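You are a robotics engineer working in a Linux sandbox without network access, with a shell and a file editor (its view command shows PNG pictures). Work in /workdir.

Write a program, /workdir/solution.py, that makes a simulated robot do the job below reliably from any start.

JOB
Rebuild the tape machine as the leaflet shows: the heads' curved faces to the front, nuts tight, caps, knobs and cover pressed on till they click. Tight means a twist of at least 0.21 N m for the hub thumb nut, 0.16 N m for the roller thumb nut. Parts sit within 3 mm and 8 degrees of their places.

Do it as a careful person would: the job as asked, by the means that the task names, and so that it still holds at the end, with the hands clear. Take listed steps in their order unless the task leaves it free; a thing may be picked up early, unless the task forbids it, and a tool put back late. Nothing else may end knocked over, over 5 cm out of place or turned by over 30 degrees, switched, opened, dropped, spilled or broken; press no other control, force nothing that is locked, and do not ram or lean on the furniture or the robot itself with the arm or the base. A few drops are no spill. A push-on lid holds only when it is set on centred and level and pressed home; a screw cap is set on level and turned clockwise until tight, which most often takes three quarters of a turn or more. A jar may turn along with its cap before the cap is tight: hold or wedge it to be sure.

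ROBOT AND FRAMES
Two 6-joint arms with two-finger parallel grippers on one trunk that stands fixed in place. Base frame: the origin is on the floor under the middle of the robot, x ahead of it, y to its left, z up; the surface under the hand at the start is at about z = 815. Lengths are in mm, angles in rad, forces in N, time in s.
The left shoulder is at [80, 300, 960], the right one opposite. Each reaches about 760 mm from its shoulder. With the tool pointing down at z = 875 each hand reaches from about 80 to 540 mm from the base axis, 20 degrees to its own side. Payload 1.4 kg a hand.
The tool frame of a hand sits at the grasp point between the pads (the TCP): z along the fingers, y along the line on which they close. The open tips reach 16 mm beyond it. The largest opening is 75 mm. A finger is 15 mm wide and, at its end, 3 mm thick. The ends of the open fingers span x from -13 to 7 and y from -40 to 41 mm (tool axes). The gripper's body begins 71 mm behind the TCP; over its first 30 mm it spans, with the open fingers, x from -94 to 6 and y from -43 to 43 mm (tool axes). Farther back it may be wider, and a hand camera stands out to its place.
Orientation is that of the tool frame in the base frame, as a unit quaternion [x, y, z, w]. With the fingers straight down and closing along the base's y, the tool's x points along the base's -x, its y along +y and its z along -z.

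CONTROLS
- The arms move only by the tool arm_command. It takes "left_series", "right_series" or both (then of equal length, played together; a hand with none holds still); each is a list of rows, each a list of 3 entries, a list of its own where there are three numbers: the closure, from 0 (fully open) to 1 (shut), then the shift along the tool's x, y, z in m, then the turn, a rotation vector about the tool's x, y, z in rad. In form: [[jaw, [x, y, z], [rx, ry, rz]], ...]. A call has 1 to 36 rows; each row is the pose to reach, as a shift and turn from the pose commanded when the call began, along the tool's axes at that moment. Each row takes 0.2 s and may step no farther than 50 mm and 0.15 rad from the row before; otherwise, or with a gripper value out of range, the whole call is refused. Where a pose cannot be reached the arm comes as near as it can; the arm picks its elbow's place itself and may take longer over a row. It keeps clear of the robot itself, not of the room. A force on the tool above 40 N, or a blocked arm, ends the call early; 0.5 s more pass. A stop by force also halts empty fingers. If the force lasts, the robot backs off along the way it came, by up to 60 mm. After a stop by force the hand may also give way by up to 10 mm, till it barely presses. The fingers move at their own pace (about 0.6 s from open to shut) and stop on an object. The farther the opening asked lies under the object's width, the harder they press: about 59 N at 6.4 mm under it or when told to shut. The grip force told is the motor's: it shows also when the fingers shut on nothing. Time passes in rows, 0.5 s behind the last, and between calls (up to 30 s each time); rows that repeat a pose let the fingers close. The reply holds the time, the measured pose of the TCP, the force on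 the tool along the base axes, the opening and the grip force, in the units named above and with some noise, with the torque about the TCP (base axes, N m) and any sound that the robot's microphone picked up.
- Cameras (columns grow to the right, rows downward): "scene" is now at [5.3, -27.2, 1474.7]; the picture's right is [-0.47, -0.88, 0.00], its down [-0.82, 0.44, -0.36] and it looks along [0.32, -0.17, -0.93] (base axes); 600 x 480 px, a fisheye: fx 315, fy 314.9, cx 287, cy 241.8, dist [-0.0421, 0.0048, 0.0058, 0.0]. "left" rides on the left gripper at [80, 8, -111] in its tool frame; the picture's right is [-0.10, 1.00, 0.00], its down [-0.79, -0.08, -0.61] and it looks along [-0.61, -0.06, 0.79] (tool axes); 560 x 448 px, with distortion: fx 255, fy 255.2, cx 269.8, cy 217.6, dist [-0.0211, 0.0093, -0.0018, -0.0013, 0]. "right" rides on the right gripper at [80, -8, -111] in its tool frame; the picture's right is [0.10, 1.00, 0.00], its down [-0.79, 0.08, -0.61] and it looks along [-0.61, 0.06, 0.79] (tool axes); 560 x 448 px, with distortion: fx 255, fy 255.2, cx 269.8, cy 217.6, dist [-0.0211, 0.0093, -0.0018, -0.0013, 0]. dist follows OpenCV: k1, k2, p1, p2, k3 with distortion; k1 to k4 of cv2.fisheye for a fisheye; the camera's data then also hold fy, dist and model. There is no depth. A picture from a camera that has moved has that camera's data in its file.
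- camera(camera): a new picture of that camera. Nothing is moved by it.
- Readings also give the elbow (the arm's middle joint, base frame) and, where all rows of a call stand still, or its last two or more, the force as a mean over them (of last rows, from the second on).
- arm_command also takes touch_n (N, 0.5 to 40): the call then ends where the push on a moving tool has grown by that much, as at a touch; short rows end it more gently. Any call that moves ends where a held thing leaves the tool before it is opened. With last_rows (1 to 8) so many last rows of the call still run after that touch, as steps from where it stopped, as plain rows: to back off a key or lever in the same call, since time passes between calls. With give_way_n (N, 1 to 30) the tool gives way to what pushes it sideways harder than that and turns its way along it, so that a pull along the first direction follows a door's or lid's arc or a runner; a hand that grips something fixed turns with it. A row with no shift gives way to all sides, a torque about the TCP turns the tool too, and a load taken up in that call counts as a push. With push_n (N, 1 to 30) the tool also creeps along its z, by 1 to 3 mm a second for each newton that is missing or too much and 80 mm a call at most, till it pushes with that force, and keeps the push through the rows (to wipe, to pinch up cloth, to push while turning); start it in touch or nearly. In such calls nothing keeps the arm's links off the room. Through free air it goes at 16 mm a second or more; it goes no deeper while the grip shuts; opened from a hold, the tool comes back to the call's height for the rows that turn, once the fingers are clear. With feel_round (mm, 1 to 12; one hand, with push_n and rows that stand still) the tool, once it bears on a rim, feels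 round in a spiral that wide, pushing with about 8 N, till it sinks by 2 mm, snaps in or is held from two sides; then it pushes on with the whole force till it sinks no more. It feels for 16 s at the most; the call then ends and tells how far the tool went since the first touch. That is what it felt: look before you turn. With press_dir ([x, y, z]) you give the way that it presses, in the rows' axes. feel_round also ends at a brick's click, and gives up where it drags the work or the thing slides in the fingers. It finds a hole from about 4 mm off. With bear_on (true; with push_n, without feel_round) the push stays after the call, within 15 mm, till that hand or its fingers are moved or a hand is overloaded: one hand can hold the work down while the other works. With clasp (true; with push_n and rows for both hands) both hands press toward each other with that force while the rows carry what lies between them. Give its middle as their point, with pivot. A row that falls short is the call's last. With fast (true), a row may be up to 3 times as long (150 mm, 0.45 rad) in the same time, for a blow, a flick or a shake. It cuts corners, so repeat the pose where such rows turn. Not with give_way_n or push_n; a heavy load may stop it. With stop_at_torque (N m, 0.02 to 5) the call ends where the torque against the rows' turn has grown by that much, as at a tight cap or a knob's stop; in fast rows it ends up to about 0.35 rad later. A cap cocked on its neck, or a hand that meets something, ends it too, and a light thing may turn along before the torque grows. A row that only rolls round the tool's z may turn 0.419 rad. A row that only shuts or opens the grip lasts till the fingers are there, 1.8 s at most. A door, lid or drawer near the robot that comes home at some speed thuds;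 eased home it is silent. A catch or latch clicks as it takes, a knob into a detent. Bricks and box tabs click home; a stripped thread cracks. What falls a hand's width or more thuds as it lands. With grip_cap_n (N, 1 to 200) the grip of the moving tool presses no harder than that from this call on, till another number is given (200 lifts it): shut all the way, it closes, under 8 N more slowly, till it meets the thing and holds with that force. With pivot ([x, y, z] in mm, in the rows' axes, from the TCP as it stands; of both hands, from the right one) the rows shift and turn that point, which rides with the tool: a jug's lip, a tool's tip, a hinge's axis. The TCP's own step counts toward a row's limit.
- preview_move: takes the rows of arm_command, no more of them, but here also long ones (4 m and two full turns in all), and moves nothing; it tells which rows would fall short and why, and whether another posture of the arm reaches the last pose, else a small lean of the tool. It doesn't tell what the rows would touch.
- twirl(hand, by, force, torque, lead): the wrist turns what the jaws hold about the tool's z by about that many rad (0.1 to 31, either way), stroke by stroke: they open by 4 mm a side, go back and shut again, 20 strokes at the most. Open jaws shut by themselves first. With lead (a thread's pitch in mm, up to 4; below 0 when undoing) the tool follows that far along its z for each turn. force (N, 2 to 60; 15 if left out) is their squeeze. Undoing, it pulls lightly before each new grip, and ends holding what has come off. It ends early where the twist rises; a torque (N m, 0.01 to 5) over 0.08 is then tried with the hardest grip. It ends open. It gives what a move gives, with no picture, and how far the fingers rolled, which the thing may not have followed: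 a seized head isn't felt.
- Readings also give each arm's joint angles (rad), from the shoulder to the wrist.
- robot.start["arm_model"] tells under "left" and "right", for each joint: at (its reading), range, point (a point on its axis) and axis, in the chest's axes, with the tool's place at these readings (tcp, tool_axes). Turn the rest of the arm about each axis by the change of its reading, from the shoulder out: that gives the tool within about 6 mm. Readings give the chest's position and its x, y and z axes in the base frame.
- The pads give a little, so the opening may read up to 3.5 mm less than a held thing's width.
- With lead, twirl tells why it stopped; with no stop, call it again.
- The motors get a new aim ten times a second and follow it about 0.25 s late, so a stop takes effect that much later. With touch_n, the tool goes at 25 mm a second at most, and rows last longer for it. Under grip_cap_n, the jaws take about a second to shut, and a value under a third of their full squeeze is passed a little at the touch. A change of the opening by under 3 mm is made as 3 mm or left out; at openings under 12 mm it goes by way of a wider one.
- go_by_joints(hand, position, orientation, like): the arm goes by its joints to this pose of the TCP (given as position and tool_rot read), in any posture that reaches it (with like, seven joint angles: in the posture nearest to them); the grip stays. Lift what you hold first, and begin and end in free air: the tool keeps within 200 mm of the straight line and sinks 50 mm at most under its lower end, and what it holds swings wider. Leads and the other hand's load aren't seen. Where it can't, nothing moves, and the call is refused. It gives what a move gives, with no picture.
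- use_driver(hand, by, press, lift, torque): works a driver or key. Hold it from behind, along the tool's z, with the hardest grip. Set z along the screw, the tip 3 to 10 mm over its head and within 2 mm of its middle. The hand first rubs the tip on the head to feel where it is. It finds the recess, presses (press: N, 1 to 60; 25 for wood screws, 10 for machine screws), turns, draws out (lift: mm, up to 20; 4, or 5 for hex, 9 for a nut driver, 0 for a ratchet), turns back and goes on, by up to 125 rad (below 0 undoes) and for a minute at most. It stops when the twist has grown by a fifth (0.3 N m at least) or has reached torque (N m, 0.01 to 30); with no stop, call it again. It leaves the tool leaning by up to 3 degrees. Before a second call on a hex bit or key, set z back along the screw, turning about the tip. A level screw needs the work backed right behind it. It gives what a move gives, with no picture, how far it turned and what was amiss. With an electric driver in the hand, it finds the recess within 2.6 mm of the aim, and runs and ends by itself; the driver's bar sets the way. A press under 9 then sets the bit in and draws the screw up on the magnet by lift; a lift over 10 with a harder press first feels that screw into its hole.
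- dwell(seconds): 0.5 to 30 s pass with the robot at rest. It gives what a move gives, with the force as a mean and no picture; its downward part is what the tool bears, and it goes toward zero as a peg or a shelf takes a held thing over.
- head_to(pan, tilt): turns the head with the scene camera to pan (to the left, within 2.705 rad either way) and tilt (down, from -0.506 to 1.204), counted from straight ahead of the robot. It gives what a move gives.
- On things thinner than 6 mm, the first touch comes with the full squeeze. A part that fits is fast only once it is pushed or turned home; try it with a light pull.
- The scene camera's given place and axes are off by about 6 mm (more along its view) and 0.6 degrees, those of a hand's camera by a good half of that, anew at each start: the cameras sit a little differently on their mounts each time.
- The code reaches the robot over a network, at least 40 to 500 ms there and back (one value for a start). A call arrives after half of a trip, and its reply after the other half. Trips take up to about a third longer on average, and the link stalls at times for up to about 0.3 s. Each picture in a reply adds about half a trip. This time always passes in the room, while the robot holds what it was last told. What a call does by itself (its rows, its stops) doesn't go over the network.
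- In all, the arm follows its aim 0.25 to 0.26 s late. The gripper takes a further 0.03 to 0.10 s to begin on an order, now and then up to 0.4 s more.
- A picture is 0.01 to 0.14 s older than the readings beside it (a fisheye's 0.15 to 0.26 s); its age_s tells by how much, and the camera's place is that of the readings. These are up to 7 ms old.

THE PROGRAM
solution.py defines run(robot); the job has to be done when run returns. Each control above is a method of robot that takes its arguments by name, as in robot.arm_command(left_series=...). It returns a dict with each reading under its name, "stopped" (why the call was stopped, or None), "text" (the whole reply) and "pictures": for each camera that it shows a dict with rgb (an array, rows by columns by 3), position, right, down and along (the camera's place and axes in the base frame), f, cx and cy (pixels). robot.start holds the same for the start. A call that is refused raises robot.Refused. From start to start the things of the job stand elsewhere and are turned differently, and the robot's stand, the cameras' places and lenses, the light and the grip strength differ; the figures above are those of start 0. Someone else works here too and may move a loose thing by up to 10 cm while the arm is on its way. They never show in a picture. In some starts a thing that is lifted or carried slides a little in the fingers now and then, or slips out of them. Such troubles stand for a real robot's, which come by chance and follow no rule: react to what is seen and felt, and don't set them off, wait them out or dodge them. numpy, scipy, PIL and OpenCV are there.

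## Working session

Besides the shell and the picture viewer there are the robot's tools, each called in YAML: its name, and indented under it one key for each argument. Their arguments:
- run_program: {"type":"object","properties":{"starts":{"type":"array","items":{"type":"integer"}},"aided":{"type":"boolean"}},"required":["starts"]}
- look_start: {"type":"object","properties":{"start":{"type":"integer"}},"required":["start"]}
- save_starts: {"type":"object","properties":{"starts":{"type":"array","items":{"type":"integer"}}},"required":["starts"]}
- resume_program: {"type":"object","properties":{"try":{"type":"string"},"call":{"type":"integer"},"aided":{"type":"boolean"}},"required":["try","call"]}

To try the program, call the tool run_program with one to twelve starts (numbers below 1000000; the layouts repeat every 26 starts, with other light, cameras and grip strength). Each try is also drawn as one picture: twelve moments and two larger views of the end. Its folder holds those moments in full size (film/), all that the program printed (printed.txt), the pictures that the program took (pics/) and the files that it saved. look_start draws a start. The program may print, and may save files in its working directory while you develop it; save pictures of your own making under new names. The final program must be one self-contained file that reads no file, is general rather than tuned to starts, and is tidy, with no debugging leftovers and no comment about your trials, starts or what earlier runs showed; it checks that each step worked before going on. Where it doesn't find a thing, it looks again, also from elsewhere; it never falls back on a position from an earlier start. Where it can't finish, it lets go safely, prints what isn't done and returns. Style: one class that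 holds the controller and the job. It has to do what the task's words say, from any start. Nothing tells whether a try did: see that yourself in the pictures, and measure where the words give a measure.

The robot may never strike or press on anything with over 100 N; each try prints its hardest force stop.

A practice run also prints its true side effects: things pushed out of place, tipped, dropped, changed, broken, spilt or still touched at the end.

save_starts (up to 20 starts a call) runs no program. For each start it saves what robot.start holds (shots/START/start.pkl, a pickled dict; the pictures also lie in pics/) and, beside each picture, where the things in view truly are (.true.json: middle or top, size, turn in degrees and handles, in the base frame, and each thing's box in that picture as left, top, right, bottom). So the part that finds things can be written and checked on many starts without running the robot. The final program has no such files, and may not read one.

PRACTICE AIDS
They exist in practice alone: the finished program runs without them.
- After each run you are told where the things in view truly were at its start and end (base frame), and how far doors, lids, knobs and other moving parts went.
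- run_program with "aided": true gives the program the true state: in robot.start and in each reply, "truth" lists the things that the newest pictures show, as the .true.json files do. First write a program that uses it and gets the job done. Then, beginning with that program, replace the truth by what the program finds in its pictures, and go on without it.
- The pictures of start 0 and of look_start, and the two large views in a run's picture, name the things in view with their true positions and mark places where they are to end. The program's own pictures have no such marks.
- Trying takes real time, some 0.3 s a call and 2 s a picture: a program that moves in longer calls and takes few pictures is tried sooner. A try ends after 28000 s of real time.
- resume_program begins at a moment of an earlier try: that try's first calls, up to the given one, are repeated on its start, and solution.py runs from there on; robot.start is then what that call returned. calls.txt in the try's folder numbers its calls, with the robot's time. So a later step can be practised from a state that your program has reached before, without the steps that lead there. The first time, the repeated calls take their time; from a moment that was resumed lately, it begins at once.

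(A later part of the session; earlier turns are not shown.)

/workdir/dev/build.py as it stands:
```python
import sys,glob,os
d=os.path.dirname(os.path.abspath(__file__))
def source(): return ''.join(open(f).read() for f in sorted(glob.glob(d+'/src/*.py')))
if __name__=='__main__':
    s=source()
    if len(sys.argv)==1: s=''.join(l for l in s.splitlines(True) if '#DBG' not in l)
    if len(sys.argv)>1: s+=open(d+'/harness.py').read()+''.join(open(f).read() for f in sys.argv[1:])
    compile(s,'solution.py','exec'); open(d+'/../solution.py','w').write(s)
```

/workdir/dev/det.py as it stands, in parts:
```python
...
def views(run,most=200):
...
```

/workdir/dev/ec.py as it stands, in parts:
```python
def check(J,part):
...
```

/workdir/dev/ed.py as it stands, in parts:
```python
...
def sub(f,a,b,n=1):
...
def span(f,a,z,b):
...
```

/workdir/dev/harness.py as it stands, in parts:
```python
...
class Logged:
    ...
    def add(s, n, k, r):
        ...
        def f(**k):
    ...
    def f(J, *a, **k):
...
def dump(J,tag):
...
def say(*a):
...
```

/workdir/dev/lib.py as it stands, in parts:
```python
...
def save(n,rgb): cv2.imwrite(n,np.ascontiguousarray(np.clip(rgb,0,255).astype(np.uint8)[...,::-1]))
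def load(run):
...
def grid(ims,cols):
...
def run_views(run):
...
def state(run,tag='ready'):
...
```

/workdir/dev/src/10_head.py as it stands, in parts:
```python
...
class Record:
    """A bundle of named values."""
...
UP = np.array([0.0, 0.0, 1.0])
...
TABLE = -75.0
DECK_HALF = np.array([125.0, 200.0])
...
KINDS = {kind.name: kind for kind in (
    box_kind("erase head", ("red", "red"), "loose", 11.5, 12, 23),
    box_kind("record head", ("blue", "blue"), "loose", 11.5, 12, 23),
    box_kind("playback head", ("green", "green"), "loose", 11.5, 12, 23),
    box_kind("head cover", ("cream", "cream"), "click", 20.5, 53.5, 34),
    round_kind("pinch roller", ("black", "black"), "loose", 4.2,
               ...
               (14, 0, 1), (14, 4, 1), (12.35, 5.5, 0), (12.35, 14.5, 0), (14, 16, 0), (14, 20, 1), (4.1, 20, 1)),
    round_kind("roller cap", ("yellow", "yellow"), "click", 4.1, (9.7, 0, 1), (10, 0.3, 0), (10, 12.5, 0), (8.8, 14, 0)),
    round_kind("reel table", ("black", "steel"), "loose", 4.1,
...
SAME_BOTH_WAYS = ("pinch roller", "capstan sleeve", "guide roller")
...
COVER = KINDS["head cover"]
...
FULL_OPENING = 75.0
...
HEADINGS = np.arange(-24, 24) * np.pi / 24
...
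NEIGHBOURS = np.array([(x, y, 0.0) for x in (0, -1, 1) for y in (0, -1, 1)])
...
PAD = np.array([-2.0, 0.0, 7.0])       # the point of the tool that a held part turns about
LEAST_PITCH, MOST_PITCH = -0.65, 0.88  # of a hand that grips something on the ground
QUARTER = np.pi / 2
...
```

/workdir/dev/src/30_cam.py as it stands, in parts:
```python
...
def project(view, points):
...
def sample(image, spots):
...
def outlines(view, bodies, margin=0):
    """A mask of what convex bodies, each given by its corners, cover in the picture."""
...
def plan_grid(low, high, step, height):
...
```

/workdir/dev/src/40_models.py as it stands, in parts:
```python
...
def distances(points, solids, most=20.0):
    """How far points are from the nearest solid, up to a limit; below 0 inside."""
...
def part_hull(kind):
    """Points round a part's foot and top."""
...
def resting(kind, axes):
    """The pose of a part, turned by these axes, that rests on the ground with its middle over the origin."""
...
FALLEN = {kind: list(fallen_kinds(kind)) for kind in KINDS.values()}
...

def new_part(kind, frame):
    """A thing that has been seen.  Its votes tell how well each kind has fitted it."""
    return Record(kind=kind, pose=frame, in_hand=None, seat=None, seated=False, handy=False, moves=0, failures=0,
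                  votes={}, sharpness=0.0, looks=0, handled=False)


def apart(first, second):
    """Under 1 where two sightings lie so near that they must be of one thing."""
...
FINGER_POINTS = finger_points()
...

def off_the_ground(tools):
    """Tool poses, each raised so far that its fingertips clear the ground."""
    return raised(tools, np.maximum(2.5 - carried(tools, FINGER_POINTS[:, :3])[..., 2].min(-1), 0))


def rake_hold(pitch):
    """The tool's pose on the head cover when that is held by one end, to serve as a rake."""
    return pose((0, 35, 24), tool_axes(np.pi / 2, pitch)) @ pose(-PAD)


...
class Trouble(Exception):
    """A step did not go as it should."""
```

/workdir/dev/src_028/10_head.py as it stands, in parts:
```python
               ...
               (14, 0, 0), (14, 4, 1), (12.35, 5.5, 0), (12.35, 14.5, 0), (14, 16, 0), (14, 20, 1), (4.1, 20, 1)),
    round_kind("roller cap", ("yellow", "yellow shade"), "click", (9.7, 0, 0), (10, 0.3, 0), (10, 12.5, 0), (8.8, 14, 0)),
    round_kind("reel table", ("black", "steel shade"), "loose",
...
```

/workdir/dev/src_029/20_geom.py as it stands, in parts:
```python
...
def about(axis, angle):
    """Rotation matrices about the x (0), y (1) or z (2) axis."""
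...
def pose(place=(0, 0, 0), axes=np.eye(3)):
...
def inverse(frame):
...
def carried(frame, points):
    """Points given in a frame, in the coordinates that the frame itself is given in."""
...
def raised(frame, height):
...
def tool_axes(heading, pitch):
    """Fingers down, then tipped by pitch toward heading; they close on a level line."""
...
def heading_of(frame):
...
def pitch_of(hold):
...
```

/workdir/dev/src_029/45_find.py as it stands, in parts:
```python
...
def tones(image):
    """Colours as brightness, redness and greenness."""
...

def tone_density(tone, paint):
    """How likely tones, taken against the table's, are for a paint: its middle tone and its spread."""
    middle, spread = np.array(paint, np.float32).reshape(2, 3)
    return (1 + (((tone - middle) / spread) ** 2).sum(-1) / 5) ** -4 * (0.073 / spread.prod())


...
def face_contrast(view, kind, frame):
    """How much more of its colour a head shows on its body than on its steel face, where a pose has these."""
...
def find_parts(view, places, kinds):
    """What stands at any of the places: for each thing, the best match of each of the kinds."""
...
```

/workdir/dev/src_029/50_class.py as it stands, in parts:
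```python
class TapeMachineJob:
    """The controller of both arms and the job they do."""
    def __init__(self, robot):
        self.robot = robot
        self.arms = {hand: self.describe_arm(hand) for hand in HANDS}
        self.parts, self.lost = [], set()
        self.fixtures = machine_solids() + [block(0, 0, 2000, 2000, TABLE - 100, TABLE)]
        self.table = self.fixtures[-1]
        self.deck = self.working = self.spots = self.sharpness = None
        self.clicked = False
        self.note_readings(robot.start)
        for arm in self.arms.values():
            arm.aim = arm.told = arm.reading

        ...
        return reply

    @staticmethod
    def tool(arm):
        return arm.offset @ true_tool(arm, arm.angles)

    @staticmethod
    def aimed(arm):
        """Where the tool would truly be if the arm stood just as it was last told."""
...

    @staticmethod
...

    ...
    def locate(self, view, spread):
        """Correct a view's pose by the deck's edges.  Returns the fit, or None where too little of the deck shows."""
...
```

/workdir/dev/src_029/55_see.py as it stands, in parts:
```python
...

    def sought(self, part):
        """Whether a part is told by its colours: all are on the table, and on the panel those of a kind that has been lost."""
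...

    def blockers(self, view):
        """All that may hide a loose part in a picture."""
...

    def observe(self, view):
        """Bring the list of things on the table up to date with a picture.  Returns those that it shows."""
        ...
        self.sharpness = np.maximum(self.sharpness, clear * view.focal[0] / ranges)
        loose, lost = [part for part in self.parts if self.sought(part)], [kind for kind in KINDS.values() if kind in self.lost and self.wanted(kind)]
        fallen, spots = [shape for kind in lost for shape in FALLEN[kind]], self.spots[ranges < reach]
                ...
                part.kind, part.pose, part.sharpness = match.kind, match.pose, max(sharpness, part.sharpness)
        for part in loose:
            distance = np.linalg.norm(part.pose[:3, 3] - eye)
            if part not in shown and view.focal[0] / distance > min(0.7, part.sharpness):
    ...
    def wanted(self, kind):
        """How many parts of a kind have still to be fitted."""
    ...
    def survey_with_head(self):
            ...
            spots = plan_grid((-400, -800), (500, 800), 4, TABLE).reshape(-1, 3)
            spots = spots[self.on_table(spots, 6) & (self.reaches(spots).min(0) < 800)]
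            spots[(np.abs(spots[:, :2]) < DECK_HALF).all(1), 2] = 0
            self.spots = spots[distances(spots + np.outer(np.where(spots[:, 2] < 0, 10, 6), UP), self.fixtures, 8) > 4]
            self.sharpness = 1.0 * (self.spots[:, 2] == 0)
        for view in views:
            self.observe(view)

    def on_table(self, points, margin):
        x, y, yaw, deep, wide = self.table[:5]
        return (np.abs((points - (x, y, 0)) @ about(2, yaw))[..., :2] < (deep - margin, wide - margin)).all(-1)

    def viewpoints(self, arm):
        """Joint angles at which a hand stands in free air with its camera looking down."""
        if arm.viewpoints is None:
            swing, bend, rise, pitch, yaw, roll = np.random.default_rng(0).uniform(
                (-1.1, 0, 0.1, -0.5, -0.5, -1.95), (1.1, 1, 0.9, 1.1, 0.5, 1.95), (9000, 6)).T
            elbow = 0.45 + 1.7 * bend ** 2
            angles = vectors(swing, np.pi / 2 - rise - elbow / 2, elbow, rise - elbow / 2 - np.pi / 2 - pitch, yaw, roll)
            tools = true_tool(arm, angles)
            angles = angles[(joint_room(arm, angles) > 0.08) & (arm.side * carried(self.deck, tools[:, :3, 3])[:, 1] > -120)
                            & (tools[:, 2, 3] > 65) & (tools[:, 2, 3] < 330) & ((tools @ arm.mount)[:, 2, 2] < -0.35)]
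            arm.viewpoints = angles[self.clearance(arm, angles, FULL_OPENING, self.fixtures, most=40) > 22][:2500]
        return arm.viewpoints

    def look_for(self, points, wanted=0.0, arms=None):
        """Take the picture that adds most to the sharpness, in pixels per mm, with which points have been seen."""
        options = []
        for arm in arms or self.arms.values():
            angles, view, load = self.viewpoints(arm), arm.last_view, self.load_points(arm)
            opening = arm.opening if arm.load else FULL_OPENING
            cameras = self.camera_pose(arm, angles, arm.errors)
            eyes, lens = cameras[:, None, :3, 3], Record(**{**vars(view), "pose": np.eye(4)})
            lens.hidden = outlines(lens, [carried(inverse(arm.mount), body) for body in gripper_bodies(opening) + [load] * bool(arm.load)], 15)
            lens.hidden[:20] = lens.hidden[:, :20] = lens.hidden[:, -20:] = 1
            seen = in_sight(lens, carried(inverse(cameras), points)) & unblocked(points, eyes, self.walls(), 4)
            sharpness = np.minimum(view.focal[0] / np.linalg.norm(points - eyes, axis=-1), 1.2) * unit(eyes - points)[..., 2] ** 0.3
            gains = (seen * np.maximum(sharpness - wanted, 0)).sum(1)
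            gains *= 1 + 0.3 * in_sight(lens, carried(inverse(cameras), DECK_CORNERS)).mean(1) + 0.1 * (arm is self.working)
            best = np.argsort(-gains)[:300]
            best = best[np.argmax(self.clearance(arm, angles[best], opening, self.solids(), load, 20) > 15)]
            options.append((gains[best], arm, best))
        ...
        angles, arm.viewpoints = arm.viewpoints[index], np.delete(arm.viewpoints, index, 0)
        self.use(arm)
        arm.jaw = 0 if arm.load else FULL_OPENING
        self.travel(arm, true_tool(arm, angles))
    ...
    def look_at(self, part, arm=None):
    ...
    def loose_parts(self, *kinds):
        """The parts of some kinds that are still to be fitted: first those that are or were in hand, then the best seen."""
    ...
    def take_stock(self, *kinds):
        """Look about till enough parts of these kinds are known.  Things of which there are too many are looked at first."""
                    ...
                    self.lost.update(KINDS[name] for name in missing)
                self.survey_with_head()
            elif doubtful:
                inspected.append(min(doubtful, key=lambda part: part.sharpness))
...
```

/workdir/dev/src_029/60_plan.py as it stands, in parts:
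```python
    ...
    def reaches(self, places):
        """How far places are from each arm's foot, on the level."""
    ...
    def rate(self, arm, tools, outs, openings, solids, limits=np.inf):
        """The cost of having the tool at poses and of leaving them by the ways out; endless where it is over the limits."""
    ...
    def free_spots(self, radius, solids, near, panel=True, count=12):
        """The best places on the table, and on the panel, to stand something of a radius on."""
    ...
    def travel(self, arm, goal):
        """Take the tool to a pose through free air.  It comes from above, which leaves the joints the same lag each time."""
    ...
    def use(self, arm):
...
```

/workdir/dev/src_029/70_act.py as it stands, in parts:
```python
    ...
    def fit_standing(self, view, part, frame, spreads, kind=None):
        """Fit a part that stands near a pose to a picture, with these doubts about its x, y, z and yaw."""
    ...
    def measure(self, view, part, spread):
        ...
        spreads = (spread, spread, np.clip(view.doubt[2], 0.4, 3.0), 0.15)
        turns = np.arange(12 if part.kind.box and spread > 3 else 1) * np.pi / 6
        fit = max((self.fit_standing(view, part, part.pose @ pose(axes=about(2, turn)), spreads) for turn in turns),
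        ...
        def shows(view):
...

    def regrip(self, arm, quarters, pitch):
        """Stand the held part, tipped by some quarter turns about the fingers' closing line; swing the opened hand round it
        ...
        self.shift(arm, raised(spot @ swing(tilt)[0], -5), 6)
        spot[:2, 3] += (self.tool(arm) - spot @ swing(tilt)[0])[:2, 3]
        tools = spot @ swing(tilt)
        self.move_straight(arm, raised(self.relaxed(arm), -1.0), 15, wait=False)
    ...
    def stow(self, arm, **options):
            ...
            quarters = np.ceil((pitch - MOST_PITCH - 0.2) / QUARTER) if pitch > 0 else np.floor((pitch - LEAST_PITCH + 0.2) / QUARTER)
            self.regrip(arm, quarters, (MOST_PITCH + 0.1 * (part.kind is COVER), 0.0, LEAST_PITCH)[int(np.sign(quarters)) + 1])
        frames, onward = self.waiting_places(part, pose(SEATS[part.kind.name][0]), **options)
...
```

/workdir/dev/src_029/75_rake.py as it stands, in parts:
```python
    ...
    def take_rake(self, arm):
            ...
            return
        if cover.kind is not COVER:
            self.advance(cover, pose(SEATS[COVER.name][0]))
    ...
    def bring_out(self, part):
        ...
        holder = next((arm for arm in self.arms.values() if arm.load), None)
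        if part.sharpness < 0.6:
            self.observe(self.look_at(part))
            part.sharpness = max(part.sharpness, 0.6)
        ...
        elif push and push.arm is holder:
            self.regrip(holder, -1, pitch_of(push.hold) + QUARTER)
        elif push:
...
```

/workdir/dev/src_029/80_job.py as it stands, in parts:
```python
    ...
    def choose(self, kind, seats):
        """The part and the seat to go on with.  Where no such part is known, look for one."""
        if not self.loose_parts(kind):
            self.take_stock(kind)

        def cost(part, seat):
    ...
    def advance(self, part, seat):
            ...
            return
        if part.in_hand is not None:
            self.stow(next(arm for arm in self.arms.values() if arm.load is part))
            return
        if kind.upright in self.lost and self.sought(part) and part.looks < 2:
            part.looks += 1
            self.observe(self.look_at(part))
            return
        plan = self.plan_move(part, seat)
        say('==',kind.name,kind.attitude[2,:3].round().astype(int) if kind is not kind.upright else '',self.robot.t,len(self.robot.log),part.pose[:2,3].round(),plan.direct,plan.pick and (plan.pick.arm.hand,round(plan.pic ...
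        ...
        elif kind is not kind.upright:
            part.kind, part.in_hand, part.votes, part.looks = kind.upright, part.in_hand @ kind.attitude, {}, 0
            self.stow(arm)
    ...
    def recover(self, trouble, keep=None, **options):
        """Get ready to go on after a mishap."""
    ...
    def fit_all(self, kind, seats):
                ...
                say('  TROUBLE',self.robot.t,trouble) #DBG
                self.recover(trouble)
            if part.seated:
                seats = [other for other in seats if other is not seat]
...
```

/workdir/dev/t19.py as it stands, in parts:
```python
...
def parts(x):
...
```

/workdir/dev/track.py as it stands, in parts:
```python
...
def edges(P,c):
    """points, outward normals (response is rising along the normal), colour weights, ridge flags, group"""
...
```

```bash
cd /workdir/dev; cat > t88.py <<'E'
import pickle,numpy as np
R=pickle.load(open('att.pkl','rb'))
def ev(f,name):
    bad=[];M=[]
    for i,(n,t,H,right) in R.items():
        W=f(H[...,0].astype(float),H[...,1].astype(float)+1e-9).sum(0); r=max(W[j] for j in right); o=max(W[j] for j in range(len(W)) if j not in right)
        if o>r: bad.append((i,n[:6],t,len(H)))
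    print(name,len(bad),bad)
for c in (0.3,0.5,0.7,1,1.5,2): ev(lambda h,s:h-c*(s-h),f'c={c}')
for p in (1,2,3,4): ev(lambda h,s:h*(h/s)**p,f'p={p}')
for p in (2,3,4): ev(lambda h,s:np.sqrt(h)*(h/s)**p,f'sqrt p={p}')
ev(lambda h,s:h/s,'share')
for i in (2,16,61,92,21,22,37): print(i,R[i][0],R[i][1],R[i][3],R[i][2].tolist())
E
python3 t88.py
```

```text
c=0.3 7 [(2, 'record', 0, 1), (16, 'record', 90, 2), (21, 'roller', 0, 1), (22, 'roller', 0, 1), (37, 'head c', 180, 2), (61, 'record', 0, 1), (92, 'record', 180, 2)]
c=0.5 7 [(2, 'record', 0, 1), (16, 'record', 90, 2), (21, 'roller', 0, 1), (22, 'roller', 0, 1), (37, 'head c', 180, 2), (61, 'record', 0, 1), (92, 'record', 180, 2)]
c=0.7 8 [(2, 'record', 0, 1), (16, 'record', 90, 2), (21, 'roller', 0, 1), (22, 'roller', 0, 1), (37, 'head c', 180, 2), (61, 'record', 0, 1), (92, 'record', 180, 2), (108, 'playba', 90, 3)]
c=1 11 [(2, 'record', 0, 1), (16, 'record', 90, 2), (21, 'roller', 0, 1), (22, 'roller', 0, 1), (32, 'head c', 180, 1), (37, 'head c', 180, 2), (46, 'hub ad', 90, 4), (58, 'erase ', 90, 3), (61, 'record', 0, 1), (92, 'record', 180, 2), (108, 'playba', 90, 3)]
c=1.5 11 [(2, 'record', 0, 1), (16, 'record', 90, 2), (21, 'roller', 0, 1), (22, 'roller', 0, 1), (32, 'head c', 180, 1), (37, 'head c', 180, 2), (46, 'hub ad', 90, 4), (58, 'erase ', 90, 3), (61, 'record', 0, 1), (92, 'record', 180, 2), (108, 'playba', 90, 3)]
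c=2 9 [(2, 'record', 0, 1), (16, 'record', 90, 2), (32, 'head c', 180, 1), (37, 'head c', 180, 2), (44, 'hub ad', 90, 5), (46, 'hub ad', 90, 4), (58, 'erase ', 90, 3), (92, 'record', 180, 2), (108, 'playba', 90, 3)]
p=1 7 [(2, 'record', 0, 1), (16, 'record', 90, 2), (21, 'roller', 0, 1), (22, 'roller', 0, 1), (45, 'hub ad', 90, 1), (61, 'record', 0, 1), (92, 'record', 180, 2)]
p=2 10 [(2, 'record', 0, 1), (16, 'record', 90, 2), (21, 'roller', 0, 1), (22, 'roller', 0, 1), (32, 'head c', 180, 1), (45, 'hub ad', 90, 1), (58, 'erase ', 90, 3), (61, 'record', 0, 1), (92, 'record', 180, 2), (108, 'playba', 90, 3)]
p=3 8 [(2, 'record', 0, 1), (16, 'record', 90, 2), (22, 'roller', 0, 1), (32, 'head c', 180, 1), (45, 'hub ad', 90, 1), (58, 'erase ', 90, 3), (61, 'record', 0, 1), (108, 'playba', 90, 3)]
p=4 7 [(2, 'record', 0, 1), (16, 'record', 90, 2), (32, 'head c', 180, 1), (45, 'hub ad', 90, 1), (58, 'erase ', 90, 3), (61, 'record', 0, 1), (108, 'playba', 90, 3)]
sqrt p=2 8 [(2, 'record', 0, 1), (16, 'record', 90, 2), (32, 'head c', 180, 1), (45, 'hub ad', 90, 1), (58, 'erase ', 90, 3), (61, 'record', 0, 1), (92, 'record', 180, 2), (108, 'playba', 90, 3)]
sqrt p=3 7 [(2, 'record', 0, 1), (16, 'record', 90, 2), (32, 'head c', 180, 1), (45, 'hub ad', 90, 1), (58, 'erase ', 90, 3), (92, 'record', 180, 2), (108, 'playba', 90, 3)]
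sqrt p=4 8 [(2, 'record', 0, 1), (16, 'record', 90, 2), (32, 'head c', 180, 1), (39, 'record', 180, 1), (45, 'hub ad', 90, 1), (58, 'erase ', 90, 3), (92, 'record', 180, 2), (108, 'playba', 90, 3)]
share 13 [(2, 'record', 0, 1), (16, 'record', 90, 2), (32, 'head c', 180, 1), (37, 'head c', 180, 2), (39, 'record', 180, 1), (40, 'record', 180, 1), (45, 'hub ad', 90, 1), (55, 'roller', 180, 1), (56, 'roller', 180, 1), (58, 'erase ', 90, 3), (92, 'record', 180, 2), (108, 'playba', 90, 3), (119, 'roller', 180, 2)]
2 record head 0 [0] [[[63, 111], [70, 115], [68, 125], [74, 127], [69, 125], [64, 135]]]
16 record head 90 [1, 2, 3, 4] [[[99, 127], [73, 115], [114, 145], [78, 127], [59, 145], [67, 139]], [[89, 115], [56, 115], [80, 125], [76, 127], [93, 125], [48, 139]]]
61 record head 0 [0] [[[76, 91], [75, 115], [82, 127], [67, 127], [110, 143], [78, 139]]]
92 record head 180 [5] [[[80, 115], [69, 95], [56, 145], [80, 127], [62, 123], [62, 149]], [[105, 111], [83, 115], [108, 143], [83, 127], [108, 143], [130, 135]]]
21 roller cap 0 [0] [[[43, 44], [33, 42], [74, 94]]]
22 roller cap 0 [0] [[[39, 44], [46, 77], [70, 94]]]
37 head cover 180 [2] [[[18, 74], [9, 36], [37, 140]], [[28, 135], [32, 130], [41, 201]]]
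```

```bash
cd /workdir/dev; cat lib.py | cut -c1-220; cat harness.py | cut -c1-200; grep -h "LEFT" ../runs/029_start*/out.txt | awk '$0 ~ / 0\.\]/' | head -30 | cut -c1-100
```

```text
"""offline: the program's code, plus replay of logged runs"""
import build,pickle,glob,json,os
def say(*a): pass
exec(compile(build.source(),'src','exec'))
np.set_printoptions(precision=2,suppress=True,linewidth=200)
def save(n,rgb): cv2.imwrite(n,np.ascontiguousarray(np.clip(rgb,0,255).astype(np.uint8)[...,::-1]))
def load(run):
    d=f'/workdir/runs/{run}'; L=pickle.load(open(d+'/log.pkl','rb'))
    fs=sorted((f for f in glob.glob(d+'/pics/*.png') if not os.path.basename(f).startswith('000_')),key=lambda f:int(os.path.basename(f).split('_')[0])); i=0
    for n,k,r in L[1:]:
        for c,p in r['pictures'].items():
            p['file']=fs[i]; assert fs[i].endswith(c+'.png'); i+=1
    return L
def rgb(p): return cv2.imread(p['file'])[...,::-1]
class Refused(Exception): pass
class Replay:
    Refused=Refused
    def __init__(s,run): s.L=load(run); s.start=s.L[0][2]; s.i=0; s.t=0; s.log=[]
    def __getattr__(s,n):
        def f(**k):
            s.i+=1
            if s.i>=len(s.L): raise EOFError
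            m,kk,r=s.L[s.i]
            if m!=n: raise EOFError(f'diverged at {s.i}: {m} vs {n}')
            s.t=r.get('time',s.t); s.last=r
            return {**r,'pictures':{c:{**p,'rgb':rgb(p)} for c,p in r['pictures'].items()}}
        return f
def grid(ims,cols):
    H=max(i.shape[0] for i in ims);W=max(i.shape[1] for i in ims)
    M=np.zeros((-(-len(ims)//cols)*H,cols*W,3),np.uint8)
    for k,i in enumerate(ims): M[k//cols*H:k//cols*H+i.shape[0],k%cols*W:k%cols*W+i.shape[1]]=np.clip(i,0,255)
    return M
def cached(n):
    C=pickle.load(open(f'/workdir/dev/cache/{n}.pkl','rb'))
    C['views']=[Record(**{**w,'image':w['image'].astype(np.float32),'hidden':w['hidden'].astype(np.uint8)}) for w in C['views']]
    C['arms']={h:Record(**a) for h,a in C['arms'].items()}
    return Record(**C)
def crop(v,p,half_mm,size=200,rot=None):
    """crop round a 3D point"""
    c=project(v,np.array([p],float))[0]; dist=np.linalg.norm(v.pose[:3,3]-p); s=half_mm/dist*v.focal[0]/(size/2)
    if rot is None: rot=not v.fisheye
    g=(np.arange(size)-size/2+.5)*s*(-1 if rot else 1)
    m=np.stack(np.broadcast_arrays(c[0]+g[None],c[1]+g[:,None]),-1).astype(np.float32)
    im=cv2.remap(v.image,m[...,0],m[...,1],cv2.INTER_CUBIC)
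    return im,(lambda q:(project(v,q)-c)/s*(-1 if rot else 1)+size/2-.5)
def run_views(run):
    L=load(run); V={}
    for i,w in pickle.load(open(f'/workdir/runs/{run}/views.pkl','rb')).items():
        v=Record(**w); p,=L[i][2]['pictures'].values(); v.image=rgb(p).astype(np.float32); v.truth=L[i][2].get('truth'); v.arm=None
        v.hidden=outlines(v,[carried(v.tool,b) for b in gripper_bodies(v.opening)],3) if v.hand else np.zeros(v.image.shape[:2],np.uint8); V[i]=v
    return V
def overlay(v,kind,F,half=None,size=200,label='',more=()):
    im,f=crop(v,F[:3,3]+kind.height/2*UP,half or kind.radius*1.3+8,size); im=np.ascontiguousarray(np.clip(im,0,255).astype(np.uint8))
    for G,col in ((F,(255,0,255)),*((G,(0,255,0)) for G in more)):
        for p in f(carried(G,part_edges(kind,(inverse(G)@v.pose)[:3,3])[:,:3])): cv2.circle(im,(int(round(p[0])),int(round(p[1]))),0,col,1)
    cv2.putText(im,str(label),(2,11),0,.38,(255,255,0),1); return im
def state(run,tag='ready'):
    d=pickle.load(open(f'/workdir/runs/{run}/state_{tag}.pkl','rb')); J=TapeMachineJob.__new__(TapeMachineJob); vars(J).update(d)
    J.parts=[Record(**{'looks':0,'handled':False,**p,'votes':{},'kind':KINDS[p['kind']]}) for p in J.parts]; J.lost=set()
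    if not (J.spots[:,2]==0).any():
        s=plan_grid((-124,-200),(125,200),4,0.).reshape(-1,3); s=s[distances(s+6*UP,J.fixtures,8)>4]
        J.spots=np.vstack([J.spots,s]); J.sharpness=np.r_[J.sharpness,np.ones(len(s))]
    J.arms={h:Record(**{**a,'last_view':Record(**a['last_view'],image=np.zeros((448,560,3)),hidden=np.zeros((448,560),np.uint8))}) for h,a in J.arms.items()}; J.working=J.arms['left']; return J
def job_at(run,v,tag='ready'):
    J=state(run,tag); J.parts=[]
    for n,F,s in v.parts:
        p=new_part(KINDS[n],F); p.seated=s; p.sharpness=0.4; J.parts.append(p)
    J.blockers=lambda view:[s for s in J.fixtures if s[7]>TABLE]+[s for p in J.parts if not J.sought(p) for s in part_solids(p.kind,p.pose)]
    for p in J.parts:
        if p.seated: p.seat=p.pose
    return J
def label(k): return k.name+('' if k is k.upright else str(k.attitude[2,:3].round().astype(int)).replace(' ',''))

# ===== practice harness (not part of the final program) =====
import pickle, time, traceback
np.set_printoptions(precision=2, suppress=True, linewidth=200)
LIMIT=1900
class TimeUp(BaseException): pass
class Logged:
    def __init__(s, robot):
        s.r, s.start, s.Refused, s.log, s.t = robot, robot.start, robot.Refused, [], 0
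        s.real={}; s.t0=time.time(); s.add('start', {}, robot.start)
    def add(s, n, k, r):
        r = dict(r); r['pictures'] = {c: {**p, 'rgb': None} for c, p in r.get('pictures', {}).items()}
        s.t = r.get('time', s.t); s.last = r
        s.log.append((n, k, r))
    def __getattr__(s, n):
        def f(**k):
            t=time.time(); r = getattr(s.r, n)(**k); s.real[n]=s.real.get(n,0)+time.time()-t; s.add(n, k, r)
            if s.t>LIMIT: raise TimeUp()
            return r
        return f
    def save(s):
        pickle.dump(s.log, open('log.pkl', 'wb')); pickle.dump(_views, open('views.pkl', 'wb'))
_out = []; _views = {}
def _recorded(method):
    def f(J, *a, **k):
        v = method(J, *a, **k); arm = v.arm; v.call = len(J.robot.log) - 1
        _views[v.call] = dict({k: x for k, x in vars(v).items() if k not in ('image', 'hidden', 'arm', 'fit', 'tones')}, hand=arm and arm.hand,
            opening=arm and arm.opening, load=arm and arm.load and (arm.load.kind.name, arm.load.in_hand), deck=J.deck,
            parts=[(p.kind.name, p.pose.copy(), p.seated) for p in J.parts if p.in_hand is None and p.kind],
            shapes=[([p.kind.upright]+FALLEN[p.kind.upright]).index(p.kind) for p in J.parts if p.in_hand is None and p.kind])
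        return v
    return f
TapeMachineJob.look = _recorded(TapeMachineJob.look)
TapeMachineJob.look_with_head = _recorded(TapeMachineJob.look_with_head)
def dump(J,tag):
    plain=lambda r:{k:v for k,v in vars(r).items()}
    d={k:v for k,v in vars(J).items() if k in('fixtures','table','deck','spots','sharpness')}
    d['parts']=[{**plain(p),'kind':p.kind.name,'votes':{}} for p in J.parts]
    d['arms']={h:{**plain(a),'load':None,'viewpoints':None,'last_view':{k:v for k,v in vars(a.last_view).items() if k in('focal','centre','fisheye','distortion','pose')}} for h,a in J.arms.items()}
    pickle.dump(d,open(f'state_{tag}.pkl','wb'))
def say(*a):
    _out.append(' '.join(str(x) for x in a))
def run(robot):
    lg = Logged(robot)
    try:
        experiment(lg)
    except TimeUp: say('TIME UP'); print('time up')
    except Exception:
        say(traceback.format_exc()); print(traceback.format_exc()[-400:])
    finally:
        say('REAL',round(time.time()-lg.t0),{k:round(v) for k,v in lg.real.items()},'cpu',round(time.process_time()),'sim',lg.t); lg.save(); open('out.txt', 'w').write('\n'.join(_out) + '\n')
  LEFT [-60. 100.   0.] up is [-1.  0.  0.] heading -2.88 39
  LEFT [-80. 440. -75.] up is [1. 0. 0.] heading 0.79 156
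  LEFT [-60. 100.   0.] up is [-0.  1.  0.] heading -2.88 212
  LEFT [-120.  380.  -75.] up is [-1.  0.  0.] heading 1.05 39
  LEFT [  10. -150.    0.] up is [-0. -0. -1.] heading -1.31 183
  LEFT [  0. 300. -75.] up is [-1.  0.  0.] heading 1.31 253
  LEFT [  90. -150.    0.] up is [-0. -1.  0.] heading -1.57 313
  LEFT [ 10. 150.   0.] up is [-0. -0. -1.] heading 1.57 48
  LEFT [-120. -440.  -75.] up is [-0. -1.  0.] heading -1.05 77
  LEFT [-60. 420. -75.] up is [ 1. -0.  0.] heading 2.09 112
  LEFT [ 90. 150.   0.] up is [-0. -0. -1.] heading 1.83 175
  LEFT [-60. 420. -75.] up is [-1. -0.  0.] heading 2.36 202
  LEFT [  10. -150.    0.] up is [-0. -0. -1.] heading -1.05 342
  LEFT [-40. 400. -75.] up is [ 0. -1.  0.] heading 2.09 410
  LEFT [ 10. 150.   0.] up is [ 0. -1.  0.] heading 1.31 155
  LEFT [-120. -400.  -75.] up is [-0. -1.  0.] heading -1.31 226
  LEFT [   0. -130.    0.] up is [-0. -1.  0.] heading -1.31 326
  LEFT [-120.  420.  -75.] up is [-0.  1.  0.] heading 2.09 354
  LEFT [ 60. 360. -75.] up is [-1.  1.  0.] heading 1.83 384
  LEFT [140. 440. -75.] up is [ 1. -0.  0.] heading 2.09 50
  LEFT [  0. 300. -75.] up is [-1.  0.  0.] heading 1.57 180
  LEFT [  10. -150.    0.] up is [0. 1. 0.] heading -1.31 235
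  LEFT [ 20. 380. -75.] up is [-1. -0.  0.] heading 1.57 323
  LEFT [  90. -150.    0.] up is [-1.  0.  0.] heading -1.57 441
  LEFT [   0. -130.    0.] up is [-1. -0.  0.] heading -1.57 39
  LEFT [-40. 380. -75.] up is [ 1. -0.  0.] heading -1.83 163
  LEFT [-60. 300. -75.] up is [-1. -0.  0.] heading 1.31 318
  LEFT [-60. 380. -75.] up is [-1. -0.  0.] heading 1.31 39
  LEFT [-120.  420.  -75.] up is [-0. -1.  0.] heading 1.31 144
  LEFT [-60. 440. -75.] up is [-0.  1.  0.] heading -0.79 50
```

```bash
cd /workdir/dev; cat > t89.py <<'E'
"""panel differences between head pictures"""
from lib import *
import sys
def located(J,v):
    J.locate(v,np.diag([8]*3+[0.015]*3)**2); return v
ims=[]
for run in sys.argv[1:]:
    V=run_views(run); H=[i for i in V if V[i].fisheye]; J=state(run); J.parts=[]
    G=plan_grid(-DECK_HALF+4,DECK_HALF-4,2,8.)
    thirds=[h for k,h in enumerate(H) if k>=3 and (k-3)%3==0]
    ref=None
    for h in thirds[:1]+thirds[1:][-2:]:
        v=V[h]; J.parts=[new_part(KINDS[n],F) for n,F,s in v.parts]; located(J,v)
        im=sample(cv2.GaussianBlur(v.image,(0,0),0.8),project(v,G)); t=tones(im)
        if ref is None: ref=t; continue
        d=t-ref; d-=np.median(d,(0,1)); c=np.linalg.norm(d*(1,1,2),axis=-1); c=cv2.GaussianBlur(c,(0,0),2.5)
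        m=sample(outlines(v,[carried(p.pose,part_hull(p.kind)) for p in J.parts if p.pose[2,3]>-20],3).astype(np.float32),project(v,G))>0
        i=np.unravel_index(np.argmax(c*~m),c.shape); print(run,h,v.located,'max',(c*~m).max().round(2),G[i][:2],'med',np.median(c).round(3))
        ims+=[im[::-1,::-1],np.dstack([c*500,c*500*~m,c*500*~m])[::-1,::-1]]
save('m.png',grid(ims,8))
E
OMP_NUM_THREADS=1 python3 t89.py 028_start53 028_start57 028_start77 028_start63 029_start0 029_start12 029_start13 029_start14 029_start15 029_start3 029_start4 029_start7
```

```text
028_start53 598 True max 1.59 [-39. 110.] med 0.032
028_start53 635 True max 1.62 [-39. 110.] med 0.032
028_start57 384 True max 0.3 [-47. -68.] med 0.012
028_start57 420 True max 0.28 [-43. -70.] med 0.012
028_start77 148 True max 0.18 [-35.  12.] med 0.013
028_start63 245 True max 0.1 [  61. -116.] med 0.015
029_start0 331 True max 1.44 [-61. 104.] med 0.008
029_start0 345 True max 1.44 [-61. 104.] med 0.008
029_start12 409 True max 0.43 [  21. -136.] med 0.012
029_start12 460 True max 0.5 [  13. -132.] med 0.011
029_start13 351 True max 1.64 [   7. -156.] med 0.018
029_start13 419 True max 0.22 [-29. -88.] med 0.017
029_start14 363 True max 0.17 [-101. -196.] med 0.011
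029_start14 393 True max 0.18 [-103. -196.] med 0.011
029_start15 377 True max 0.21 [-55.  16.] med 0.014
029_start15 427 True max 0.23 [-55.  18.] med 0.017
029_start3 409 True max 0.16 [-27. -88.] med 0.011
029_start3 436 True max 0.15 [  85. -120.] med 0.011
029_start4 407 True max 1.42 [   9. -154.] med 0.009
029_start4 447 True max 1.4 [   9. -154.] med 0.008
029_start7 464 True max 1.45 [   1. -128.] med 0.03
029_start7 544 True max 0.13 [-45. 156.] med 0.028
```

View /workdir/dev/m.png

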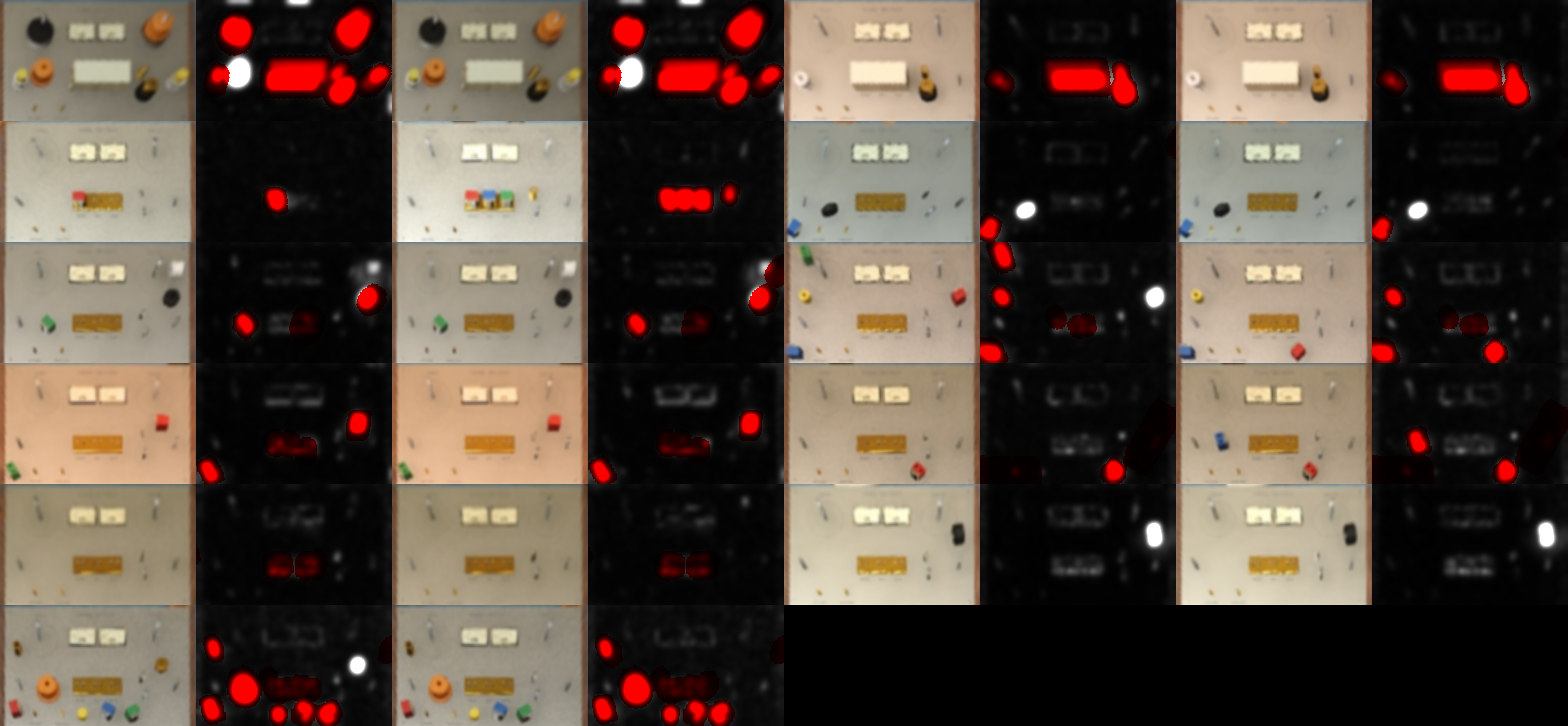

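```bash
cd /workdir/dev; cp -r src src_029b; cat > p.py <<'E'
from ed import *
sub('10_head','(9.7, 0, 1), (10, 0.3, 0)','(9.7, 0, 0), (10, 0.3, 0)')
E
python3 p.py; cat > t90.py <<'E'
"""all (shape,yaw) fits of the labelled close views, with colour contrast"""
from lib import *
import sys
R={}; part=int(sys.argv[1])
for i in range(part,122,2):
    g=pickle.load(open(f'cache/close{i}.pkl','rb')); J=TapeMachineJob.__new__(TapeMachineJob); J.fixtures=g['fixtures']; J.parts=[]; k=KINDS[g['name']]
    G=[(s,y) for s in [k]+FALLEN[k] for y in np.arange(12 if s.box else 1)*np.pi/6]; out=[]
    for w in g['views'][:3]:
        v=Record(**w); v.image=v.image.astype(np.float32); sp=(4,4,np.clip(v.doubt[2],.4,3),.15)
        out.append([[(f.hits,f.seen,face_contrast(v,s,f.pose)) for d in NEIGHBOURS[[0,4,5,7,8]]*5 for f in [J.fit_standing(v,None,pose(v.start[:3,3]+d,about(2,y)),sp,s)]] for s,y in G])
    t=90 if g['tilt'] in range(60,120) else 0 if g['tilt']<20 else 180
    cls=np.array([0 if s is s.upright else 180 if s.attitude[2,2]<-.5 else 90 for s,y in G])
    R[i]=(g['name'],t,np.array(out),cls,(cls==t)|((t==180)&(g['name'] in SAME_BOTH_WAYS)&(cls==0)))
pickle.dump(R,open(f'att{part}.pkl','wb'))
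E
(OMP_NUM_THREADS=1 python3 t90.py 0 > a.txt 2>&1 &) ; (OMP_NUM_THREADS=1 python3 t90.py 1 > b.txt 2>&1 &); sleep 5; cat a.txt b.txt; cat ed.py; cat g.sh f.sh
```

```text
"""tiny edit helpers: from ed import *"""
import os
def _f(f): return f if os.path.exists(f) else f'/workdir/dev/src/{f}.py'
def sub(f,a,b,n=1):
    f=_f(f); s=open(f).read(); assert s.count(a)>=1,('missing',f,a[:60]); assert n==0 or s.count(a)==n,('count',s.count(a),a[:60]); open(f,'w').write(s.replace(a,b))
def span(f,a,z,b):
    f=_f(f); s=open(f).read(); i=s.index(a); j=s.index(z,i+1) if z else len(s); open(f,'w').write(s[:i]+b+s[j:])
#!/bin/bash
# g.sh RUN CASEPATTERN [lines] [width]
awk -v a="$2" '/#### CASE/{on=index($0,a)>0} on' ../runs/$1/out.txt | grep -vE "settle|  down|search|measure" | sed -E 's/np.float64//g; s/([0-9]\.[0-9]{2})[0-9]+/\1/g; s/[()]//g; s/\[ /[/g; s/ \]/]/g' | tr -s ' ' | cut -c1-${4:-150} | head -${3:-40}
#!/bin/bash
grep -v -E "${2:-settle|measure| down| grip}" $1 | sed -E 's/np.float64//g; s/array//g; s/([0-9]\.[0-9]{2})[0-9]+/\1/g; s/[()]//g; s/\[ /[/g; s/ \]/]/g' | tr -s ' ' | cut -c1-${3:-150}
```

```bash
cd /workdir/dev; cat > p.py <<'E'
from ed import *
span('55_see','    def sought(self, part):','    def blockers','''    @staticmethod
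    def sought(part):
        """Whether a part is told by its colours.  Those on the machine, and those known to have fallen, go by their edges."""
        return part.in_hand is None and part.seat is None and part.pose[2, 3] < TABLE + 30 and (part.suspect or part.kind is part.kind.upright)

''')
span('55_see','        loose, lost = [part for part','        for part in loose:\n            distance','''        loose = [part for part in self.parts if self.sought(part)]
        fallen = [shape for kind in KINDS.values() if kind in self.lost and self.wanted(kind) for shape in FALLEN[kind]]
        for matches in find_parts(view, self.spots[ranges < reach], [*KINDS.values(), *fallen]):
            best = max(matches, key=lambda match: match.score)
            gaps = [apart(part, best) for part in loose]
            part = loose[np.argmin(gaps)] if min(gaps, default=1) < 1 else new_part(best.kind, best.pose, bool(self.lost))
            matches = matches if part.suspect else matches[:len(KINDS)]
            for match in matches:
                match.share = match.score > 0.3 * best.score and self.fit_standing(view, part, match.pose, (3, 3, 1, 0.15), match.kind).share
                match.worth = max(match.score / best.score, 0) + 1.5 * match.share
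            matches.sort(key=lambda match: match.worth)
            known = part in self.parts and part.kind.upright is matches[-1].kind.upright
            if matches[-1].share < (0.3 if known else 0.5) or part in shown or not self.on_table(best.pose[:3, 3], 20):
                continue
            shown.append(part)
            if part not in self.parts:
                self.parts.append(part)
            distance = np.linalg.norm(best.pose[:3, 3] - eye)
            sharpness = best.shown / best.whole * view.focal[0] / distance
            by_kind = {match.kind.upright: match for match in matches}
            for kind, match in by_kind.items():
                part.votes[kind] = part.votes.get(kind, 0) + sharpness ** 3 * match.worth
            match = by_kind[max(by_kind, key=lambda kind: part.votes[kind] * (1 if self.wanted(kind) else 0.75))]
            sharpness *= (best.shown / best.whole) ** 2 * (1 if view.located or distance < 260 else 0.3)
            if sharpness > 0.6 * part.sharpness or match.kind.upright is not part.kind.upright:
                part.kind, part.pose, part.sharpness = match.kind, match.pose, max(sharpness, part.sharpness)
''')
span('55_see','            spots = spots[self.on_table(spots, 6)','    def on_table','''            spots = spots[self.on_table(spots, 6) & (self.reaches(spots).min(0) < 800)]
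            self.spots = spots[distances(spots + 10 * UP, self.fixtures, 8) > 4]
            self.sharpness, self.bare_panel = np.zeros(len(self.spots)), panel_tones(views[-1])
        for view in views:
            self.observe(view)
        return views[-1]

    def search_panel(self, view, kind):
        """Look closely for a lost part where the panel has changed since the start and no known part stands."""
        change = panel_tones(view) - self.bare_panel
        change = cv2.GaussianBlur(np.linalg.norm(change - np.median(change, (0, 1)), axis=-1), (0, 0), 2.5)
        known = outlines(view, [carried(part.pose, part_hull(part.kind)) for part in self.parts if part.in_hand is None], 3)
        change[sample(known, project(view, PANEL_GRID)) > 0] = 0
        while change.max() > 0.25 and len(self.loose_parts(kind)) < self.wanted(kind):
            near = np.linalg.norm(PANEL_GRID - PANEL_GRID.reshape(-1, 3)[np.argmax(change)], axis=-1) < 2 * kind.radius + 10
            part = new_part(kind, pose(np.average(PANEL_GRID[near], 0, change[near] ** 2) * (1, 1, 0)), True)
            say('  panel',change.max().round(2),part.pose[:2,3].round()) #DBG
            self.parts.append(part)
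            if self.examine(part) < 0.55:
                self.parts.remove(part)
            change[near] = 0

    def in_doubt(self, part):
        return part.suspect and part.kind.upright in self.lost and part.seat is None

    def examine(self, part):
        """Tell from close pictures how a part lies that may have fallen.  Returns the share of its edges that shows."""
        kind, rounds = part.kind.upright, []
        guesses = [(shape, axes) for shape in (kind, *FALLEN[kind]) for axes in about(2, np.arange(12 if shape.box else 1) * np.pi / 6)]
        for _ in range(3):
            view = self.look_at(part)
            if self.sought(part):
                self.observe(view)
            if part not in self.parts or part.kind.upright is not kind:
                return 0.0
            spreads, places = (4, 4, np.clip(view.doubt[2], 0.4, 3.0), 0.15), part.pose[:3, 3] + 6 * NEIGHBOURS
            rounds.append([max((self.fit_standing(view, part, pose(place, axes), spreads, shape) for place in places),
                               key=lambda fit: fit.worth) for shape, axes in guesses])
            best = np.argmax(np.sum([[fit.worth for fit in fits] for fits in rounds], 0))
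            fit = max((fits[best] for fits in rounds), key=lambda fit: fit.worth)
            part.kind, part.pose = guesses[best][0], pose((*fit.pose[:2, 3], part.pose[2, 3]), fit.pose[:3, :3])
            say('  examine',view.call,view.located,kind.name,part.kind.attitude[2,:3].round().astype(int),part.pose[:3,3].round(),heading_of(part.pose).round(1),rounds[-1][best].hits,rounds[-1][best].seen,self.check(part)) #DBG
        part.suspect, part.sharpness = False, max(part.sharpness, 0.6)
        return np.median([fits[best].share for fits in rounds])

''')
sub('55_see','''                self.survey_with_head()
            elif doubtful:''','''                view = self.survey_with_head()
                for kind in kinds:
                    if kind in self.lost:
                        self.search_panel(view, kind)
            elif doubtful:''')
sub('50_class','self.deck = self.working = self.spots = self.sharpness = None','self.deck = self.working = self.spots = self.sharpness = self.bare_panel = None')
sub('40_models','''def new_part(kind, frame):
    """A thing that has been seen.  Its votes tell how well each kind has fitted it."""''','''def new_part(kind, frame, suspect=False):
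    """A thing that has been seen.  Its votes tell how well each kind has fitted it; a suspect may have fallen over."""''')
sub('40_models','looks=0, handled','suspect=suspect, handled')
sub('45_find','''def tone_density(''','''PANEL_GRID = plan_grid(4 - DECK_HALF, DECK_HALF - 4, 2, 8.0)


def panel_tones(view):
    return tones(sample(cv2.GaussianBlur(view.image, (0, 0), 0.8), project(view, PANEL_GRID)))


def tone_density(''')
sub('80_job','''        if not self.loose_parts(kind):
            self.take_stock(kind)
''','''        if len(self.loose_parts(kind)) < (len(seats) if kind in self.lost else 1):
            self.take_stock(kind)
''')
sub('80_job','Where no such part is known, look for one.','Where one is missing, look for it first.')
span('80_job','        if kind.upright in self.lost and self.sought(part)','        plan = self.plan_move','''        if self.in_doubt(part):
            self.examine(part)
            return
''')
sub('80_job','part.kind, part.in_hand, part.votes, part.looks = kind.upright, part.in_hand @ kind.attitude, {}, 0','part.kind, part.in_hand, part.suspect = kind.upright, part.in_hand @ kind.attitude, True')
sub('80_job','''                self.recover(trouble)
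            if part.seated:''','''                if part.in_hand is not None:
                    part.suspect = True
                    self.lost.add(kind)
                self.recover(trouble)
            if part.seated:''')
sub('75_rake','if cover.kind is not COVER:','if cover.kind is not COVER or self.in_doubt(cover):')
sub('75_rake','''        if part.sharpness < 0.6:
            self.observe''','''        if self.in_doubt(part):
            self.examine(part)
            return
        if part.sharpness < 0.6:
            self.observe''')
sub('70_act','turns = np.arange(12 if part.kind.box and spread > 3 else 1)','turns = np.arange(12 if part.kind.upright is part.kind and part.kind.box and spread > 3 else 1)')
span('70_act','    def regrip(self','        self.use(arm)\n        self.travel(arm, raised(spot @ swing','''    def regrip(self, arm, quarters, pitches):
        """Stand the held part, tipped by some quarter turns about the fingers' closing line; swing the opened hand round it
        to the first of some pitches that there is room for, and grip it again.

        Where the hand can't lean far enough, the part drops the last few degrees.
        """
        part, kind, solids, opening = arm.load, arm.load.kind, self.solids(), min(arm.width + 18, FULL_OPENING)
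        across = part.in_hand[1, :3]
        lying = resting(kind, about(1, quarters * QUARTER) @ about(2, np.arctan2(across[0], across[1])))
        point = carried(lying, max(kind.height - 10, min(kind.height - 3, 12)) * UP[None])[0]
        if kind.box:
            point[2] = max(point[2], carried(lying, part_hull(kind))[:, 2].max() - 18.5)

        def swing(tilt=0.0):
            first = lying @ inverse(part.in_hand)
            first = first @ pose(PAD, about(1, tilt * np.sign(pitch_of(first)))) @ pose(-PAD)
            rest = pose(point, tool_axes(0, np.linspace(pitch_of(first), pitch, 7)[1:])) @ pose(-PAD)
            return off_the_ground(np.concatenate([first[None], rest]), np.array([2.5, 7, 7, 7, 7, 6, 3.5]))

        spots = pose(self.free_spots(30, solids, self.tool(arm)[:3, 3], count=30)[:, None], about(2, HEADINGS[::2])).reshape(-1, 4, 4)
        tilts, outs = np.arange(1 if kind is COVER and quarters % 2 else 4) * 0.07, np.tile(20 * UP, (len(spots), 1))
        for pitch in pitches:
            costs = np.array([self.rate(arm, spots @ swing(tilt)[0], outs, opening, solids) + 25 * tilt for tilt in tilts])
            costs += self.rate(arm, spots @ swing()[-1], outs, opening, solids)
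            if costs.min() < np.inf:
                break
        else:
            raise Trouble(f"there is no room to turn the {kind.name}")
        tilt, spot = tilts[np.argmin(costs.min(1))], spots[np.argmin(costs.min(0))]
        say('== regrip',kind.name,arm.hand,self.robot.t,len(self.robot.log),quarters,pitch_of(lying@inverse(part.in_hand)).round(2),round(pitch,2),tilt,spot[:3,3].round(),costs.min()) #DBG
''')
sub('70_act','''        spot[:2, 3] += (self.tool(arm) - spot @ swing(tilt)[0])[:2, 3]
''','''        say('  touch',(self.tool(arm)-spot@swing(tilt)[0])[:3,3],arm.force) #DBG
        spot[:3, 3] += np.maximum((self.tool(arm) - spot @ swing(tilt)[0])[:3, 3], (-np.inf, -np.inf, -2))
''')
sub('70_act','''            self.regrip(arm, quarters, (MOST_PITCH + 0.1 * (part.kind is COVER), 0.0, LEAST_PITCH)[int(np.sign(quarters)) + 1])''',
'''            farthest = (MOST_PITCH + 0.1 * (part.kind is COVER), 0.0, LEAST_PITCH)[int(np.sign(quarters)) + 1]
            self.regrip(arm, quarters, farthest * np.array([1, 0.8, 0.6, 0.3]) + (quarters == 0) * np.sign(pitch) * np.array([0, 0.2, 0.4, 0.6]))''')
sub('75_rake','self.regrip(holder, -1, pitch_of(push.hold) + QUARTER)','self.regrip(holder, -1, [pitch_of(push.hold) + QUARTER])')
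span('40_models','def off_the_ground','def rake_hold','''def off_the_ground(tools, gaps):
    """Tool poses, each raised so far that its fingertips clear the ground by a gap."""
    return raised(tools, np.maximum(gaps - carried(tools, FINGER_POINTS[:, :3])[..., 2].min(-1), 0))


''')
E
python3 p.py; ls -la att0.pkl att1.pkl; cat a.txt b.txt; grep -n "off_the_ground\|\.looks" src/* *.py | grep -v "^t[0-9]" | cut -c1-140
```

```text
src/40_models.py:260:def off_the_ground(tools, gaps):
src/70_act.py:203:            return off_the_ground(np.concatenate([first[None], rest]), np.array([2.5, 7, 7, 7, 7, 6, 3.5]))
e11.py:11:    first=off_the_ground((lying@inverse(part.in_hand))[None])[0]
e11.py:54:                say('  STATE',len(robot.log),shape(part.kind),part.pose[:3,3].round(),'looks',part.looks,len(parts),[(shape(s),rou
e11.py:55:                if part.kind is kind and part.looks>=2 and part.in_hand is None: done=True; break
e11.py:59:        for p in J.parts: p.looks=0; p.moves=0
p.py:110:sub('80_job','part.kind, part.in_hand, part.votes, part.looks = kind.upright, part.in_hand @ kind.attitude, {}, 0','part.kind, part
p.py:142:            return off_the_ground(np.concatenate([first[None], rest]), np.array([2.5, 7, 7, 7, 7, 6, 3.5]))
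p.py:164:span('40_models','def off_the_ground','def rake_hold','''def off_the_ground(tools, gaps):ls: cannot access 'att0.pkl': No such file or directory
ls: cannot access 'att1.pkl': No such file or directory
```

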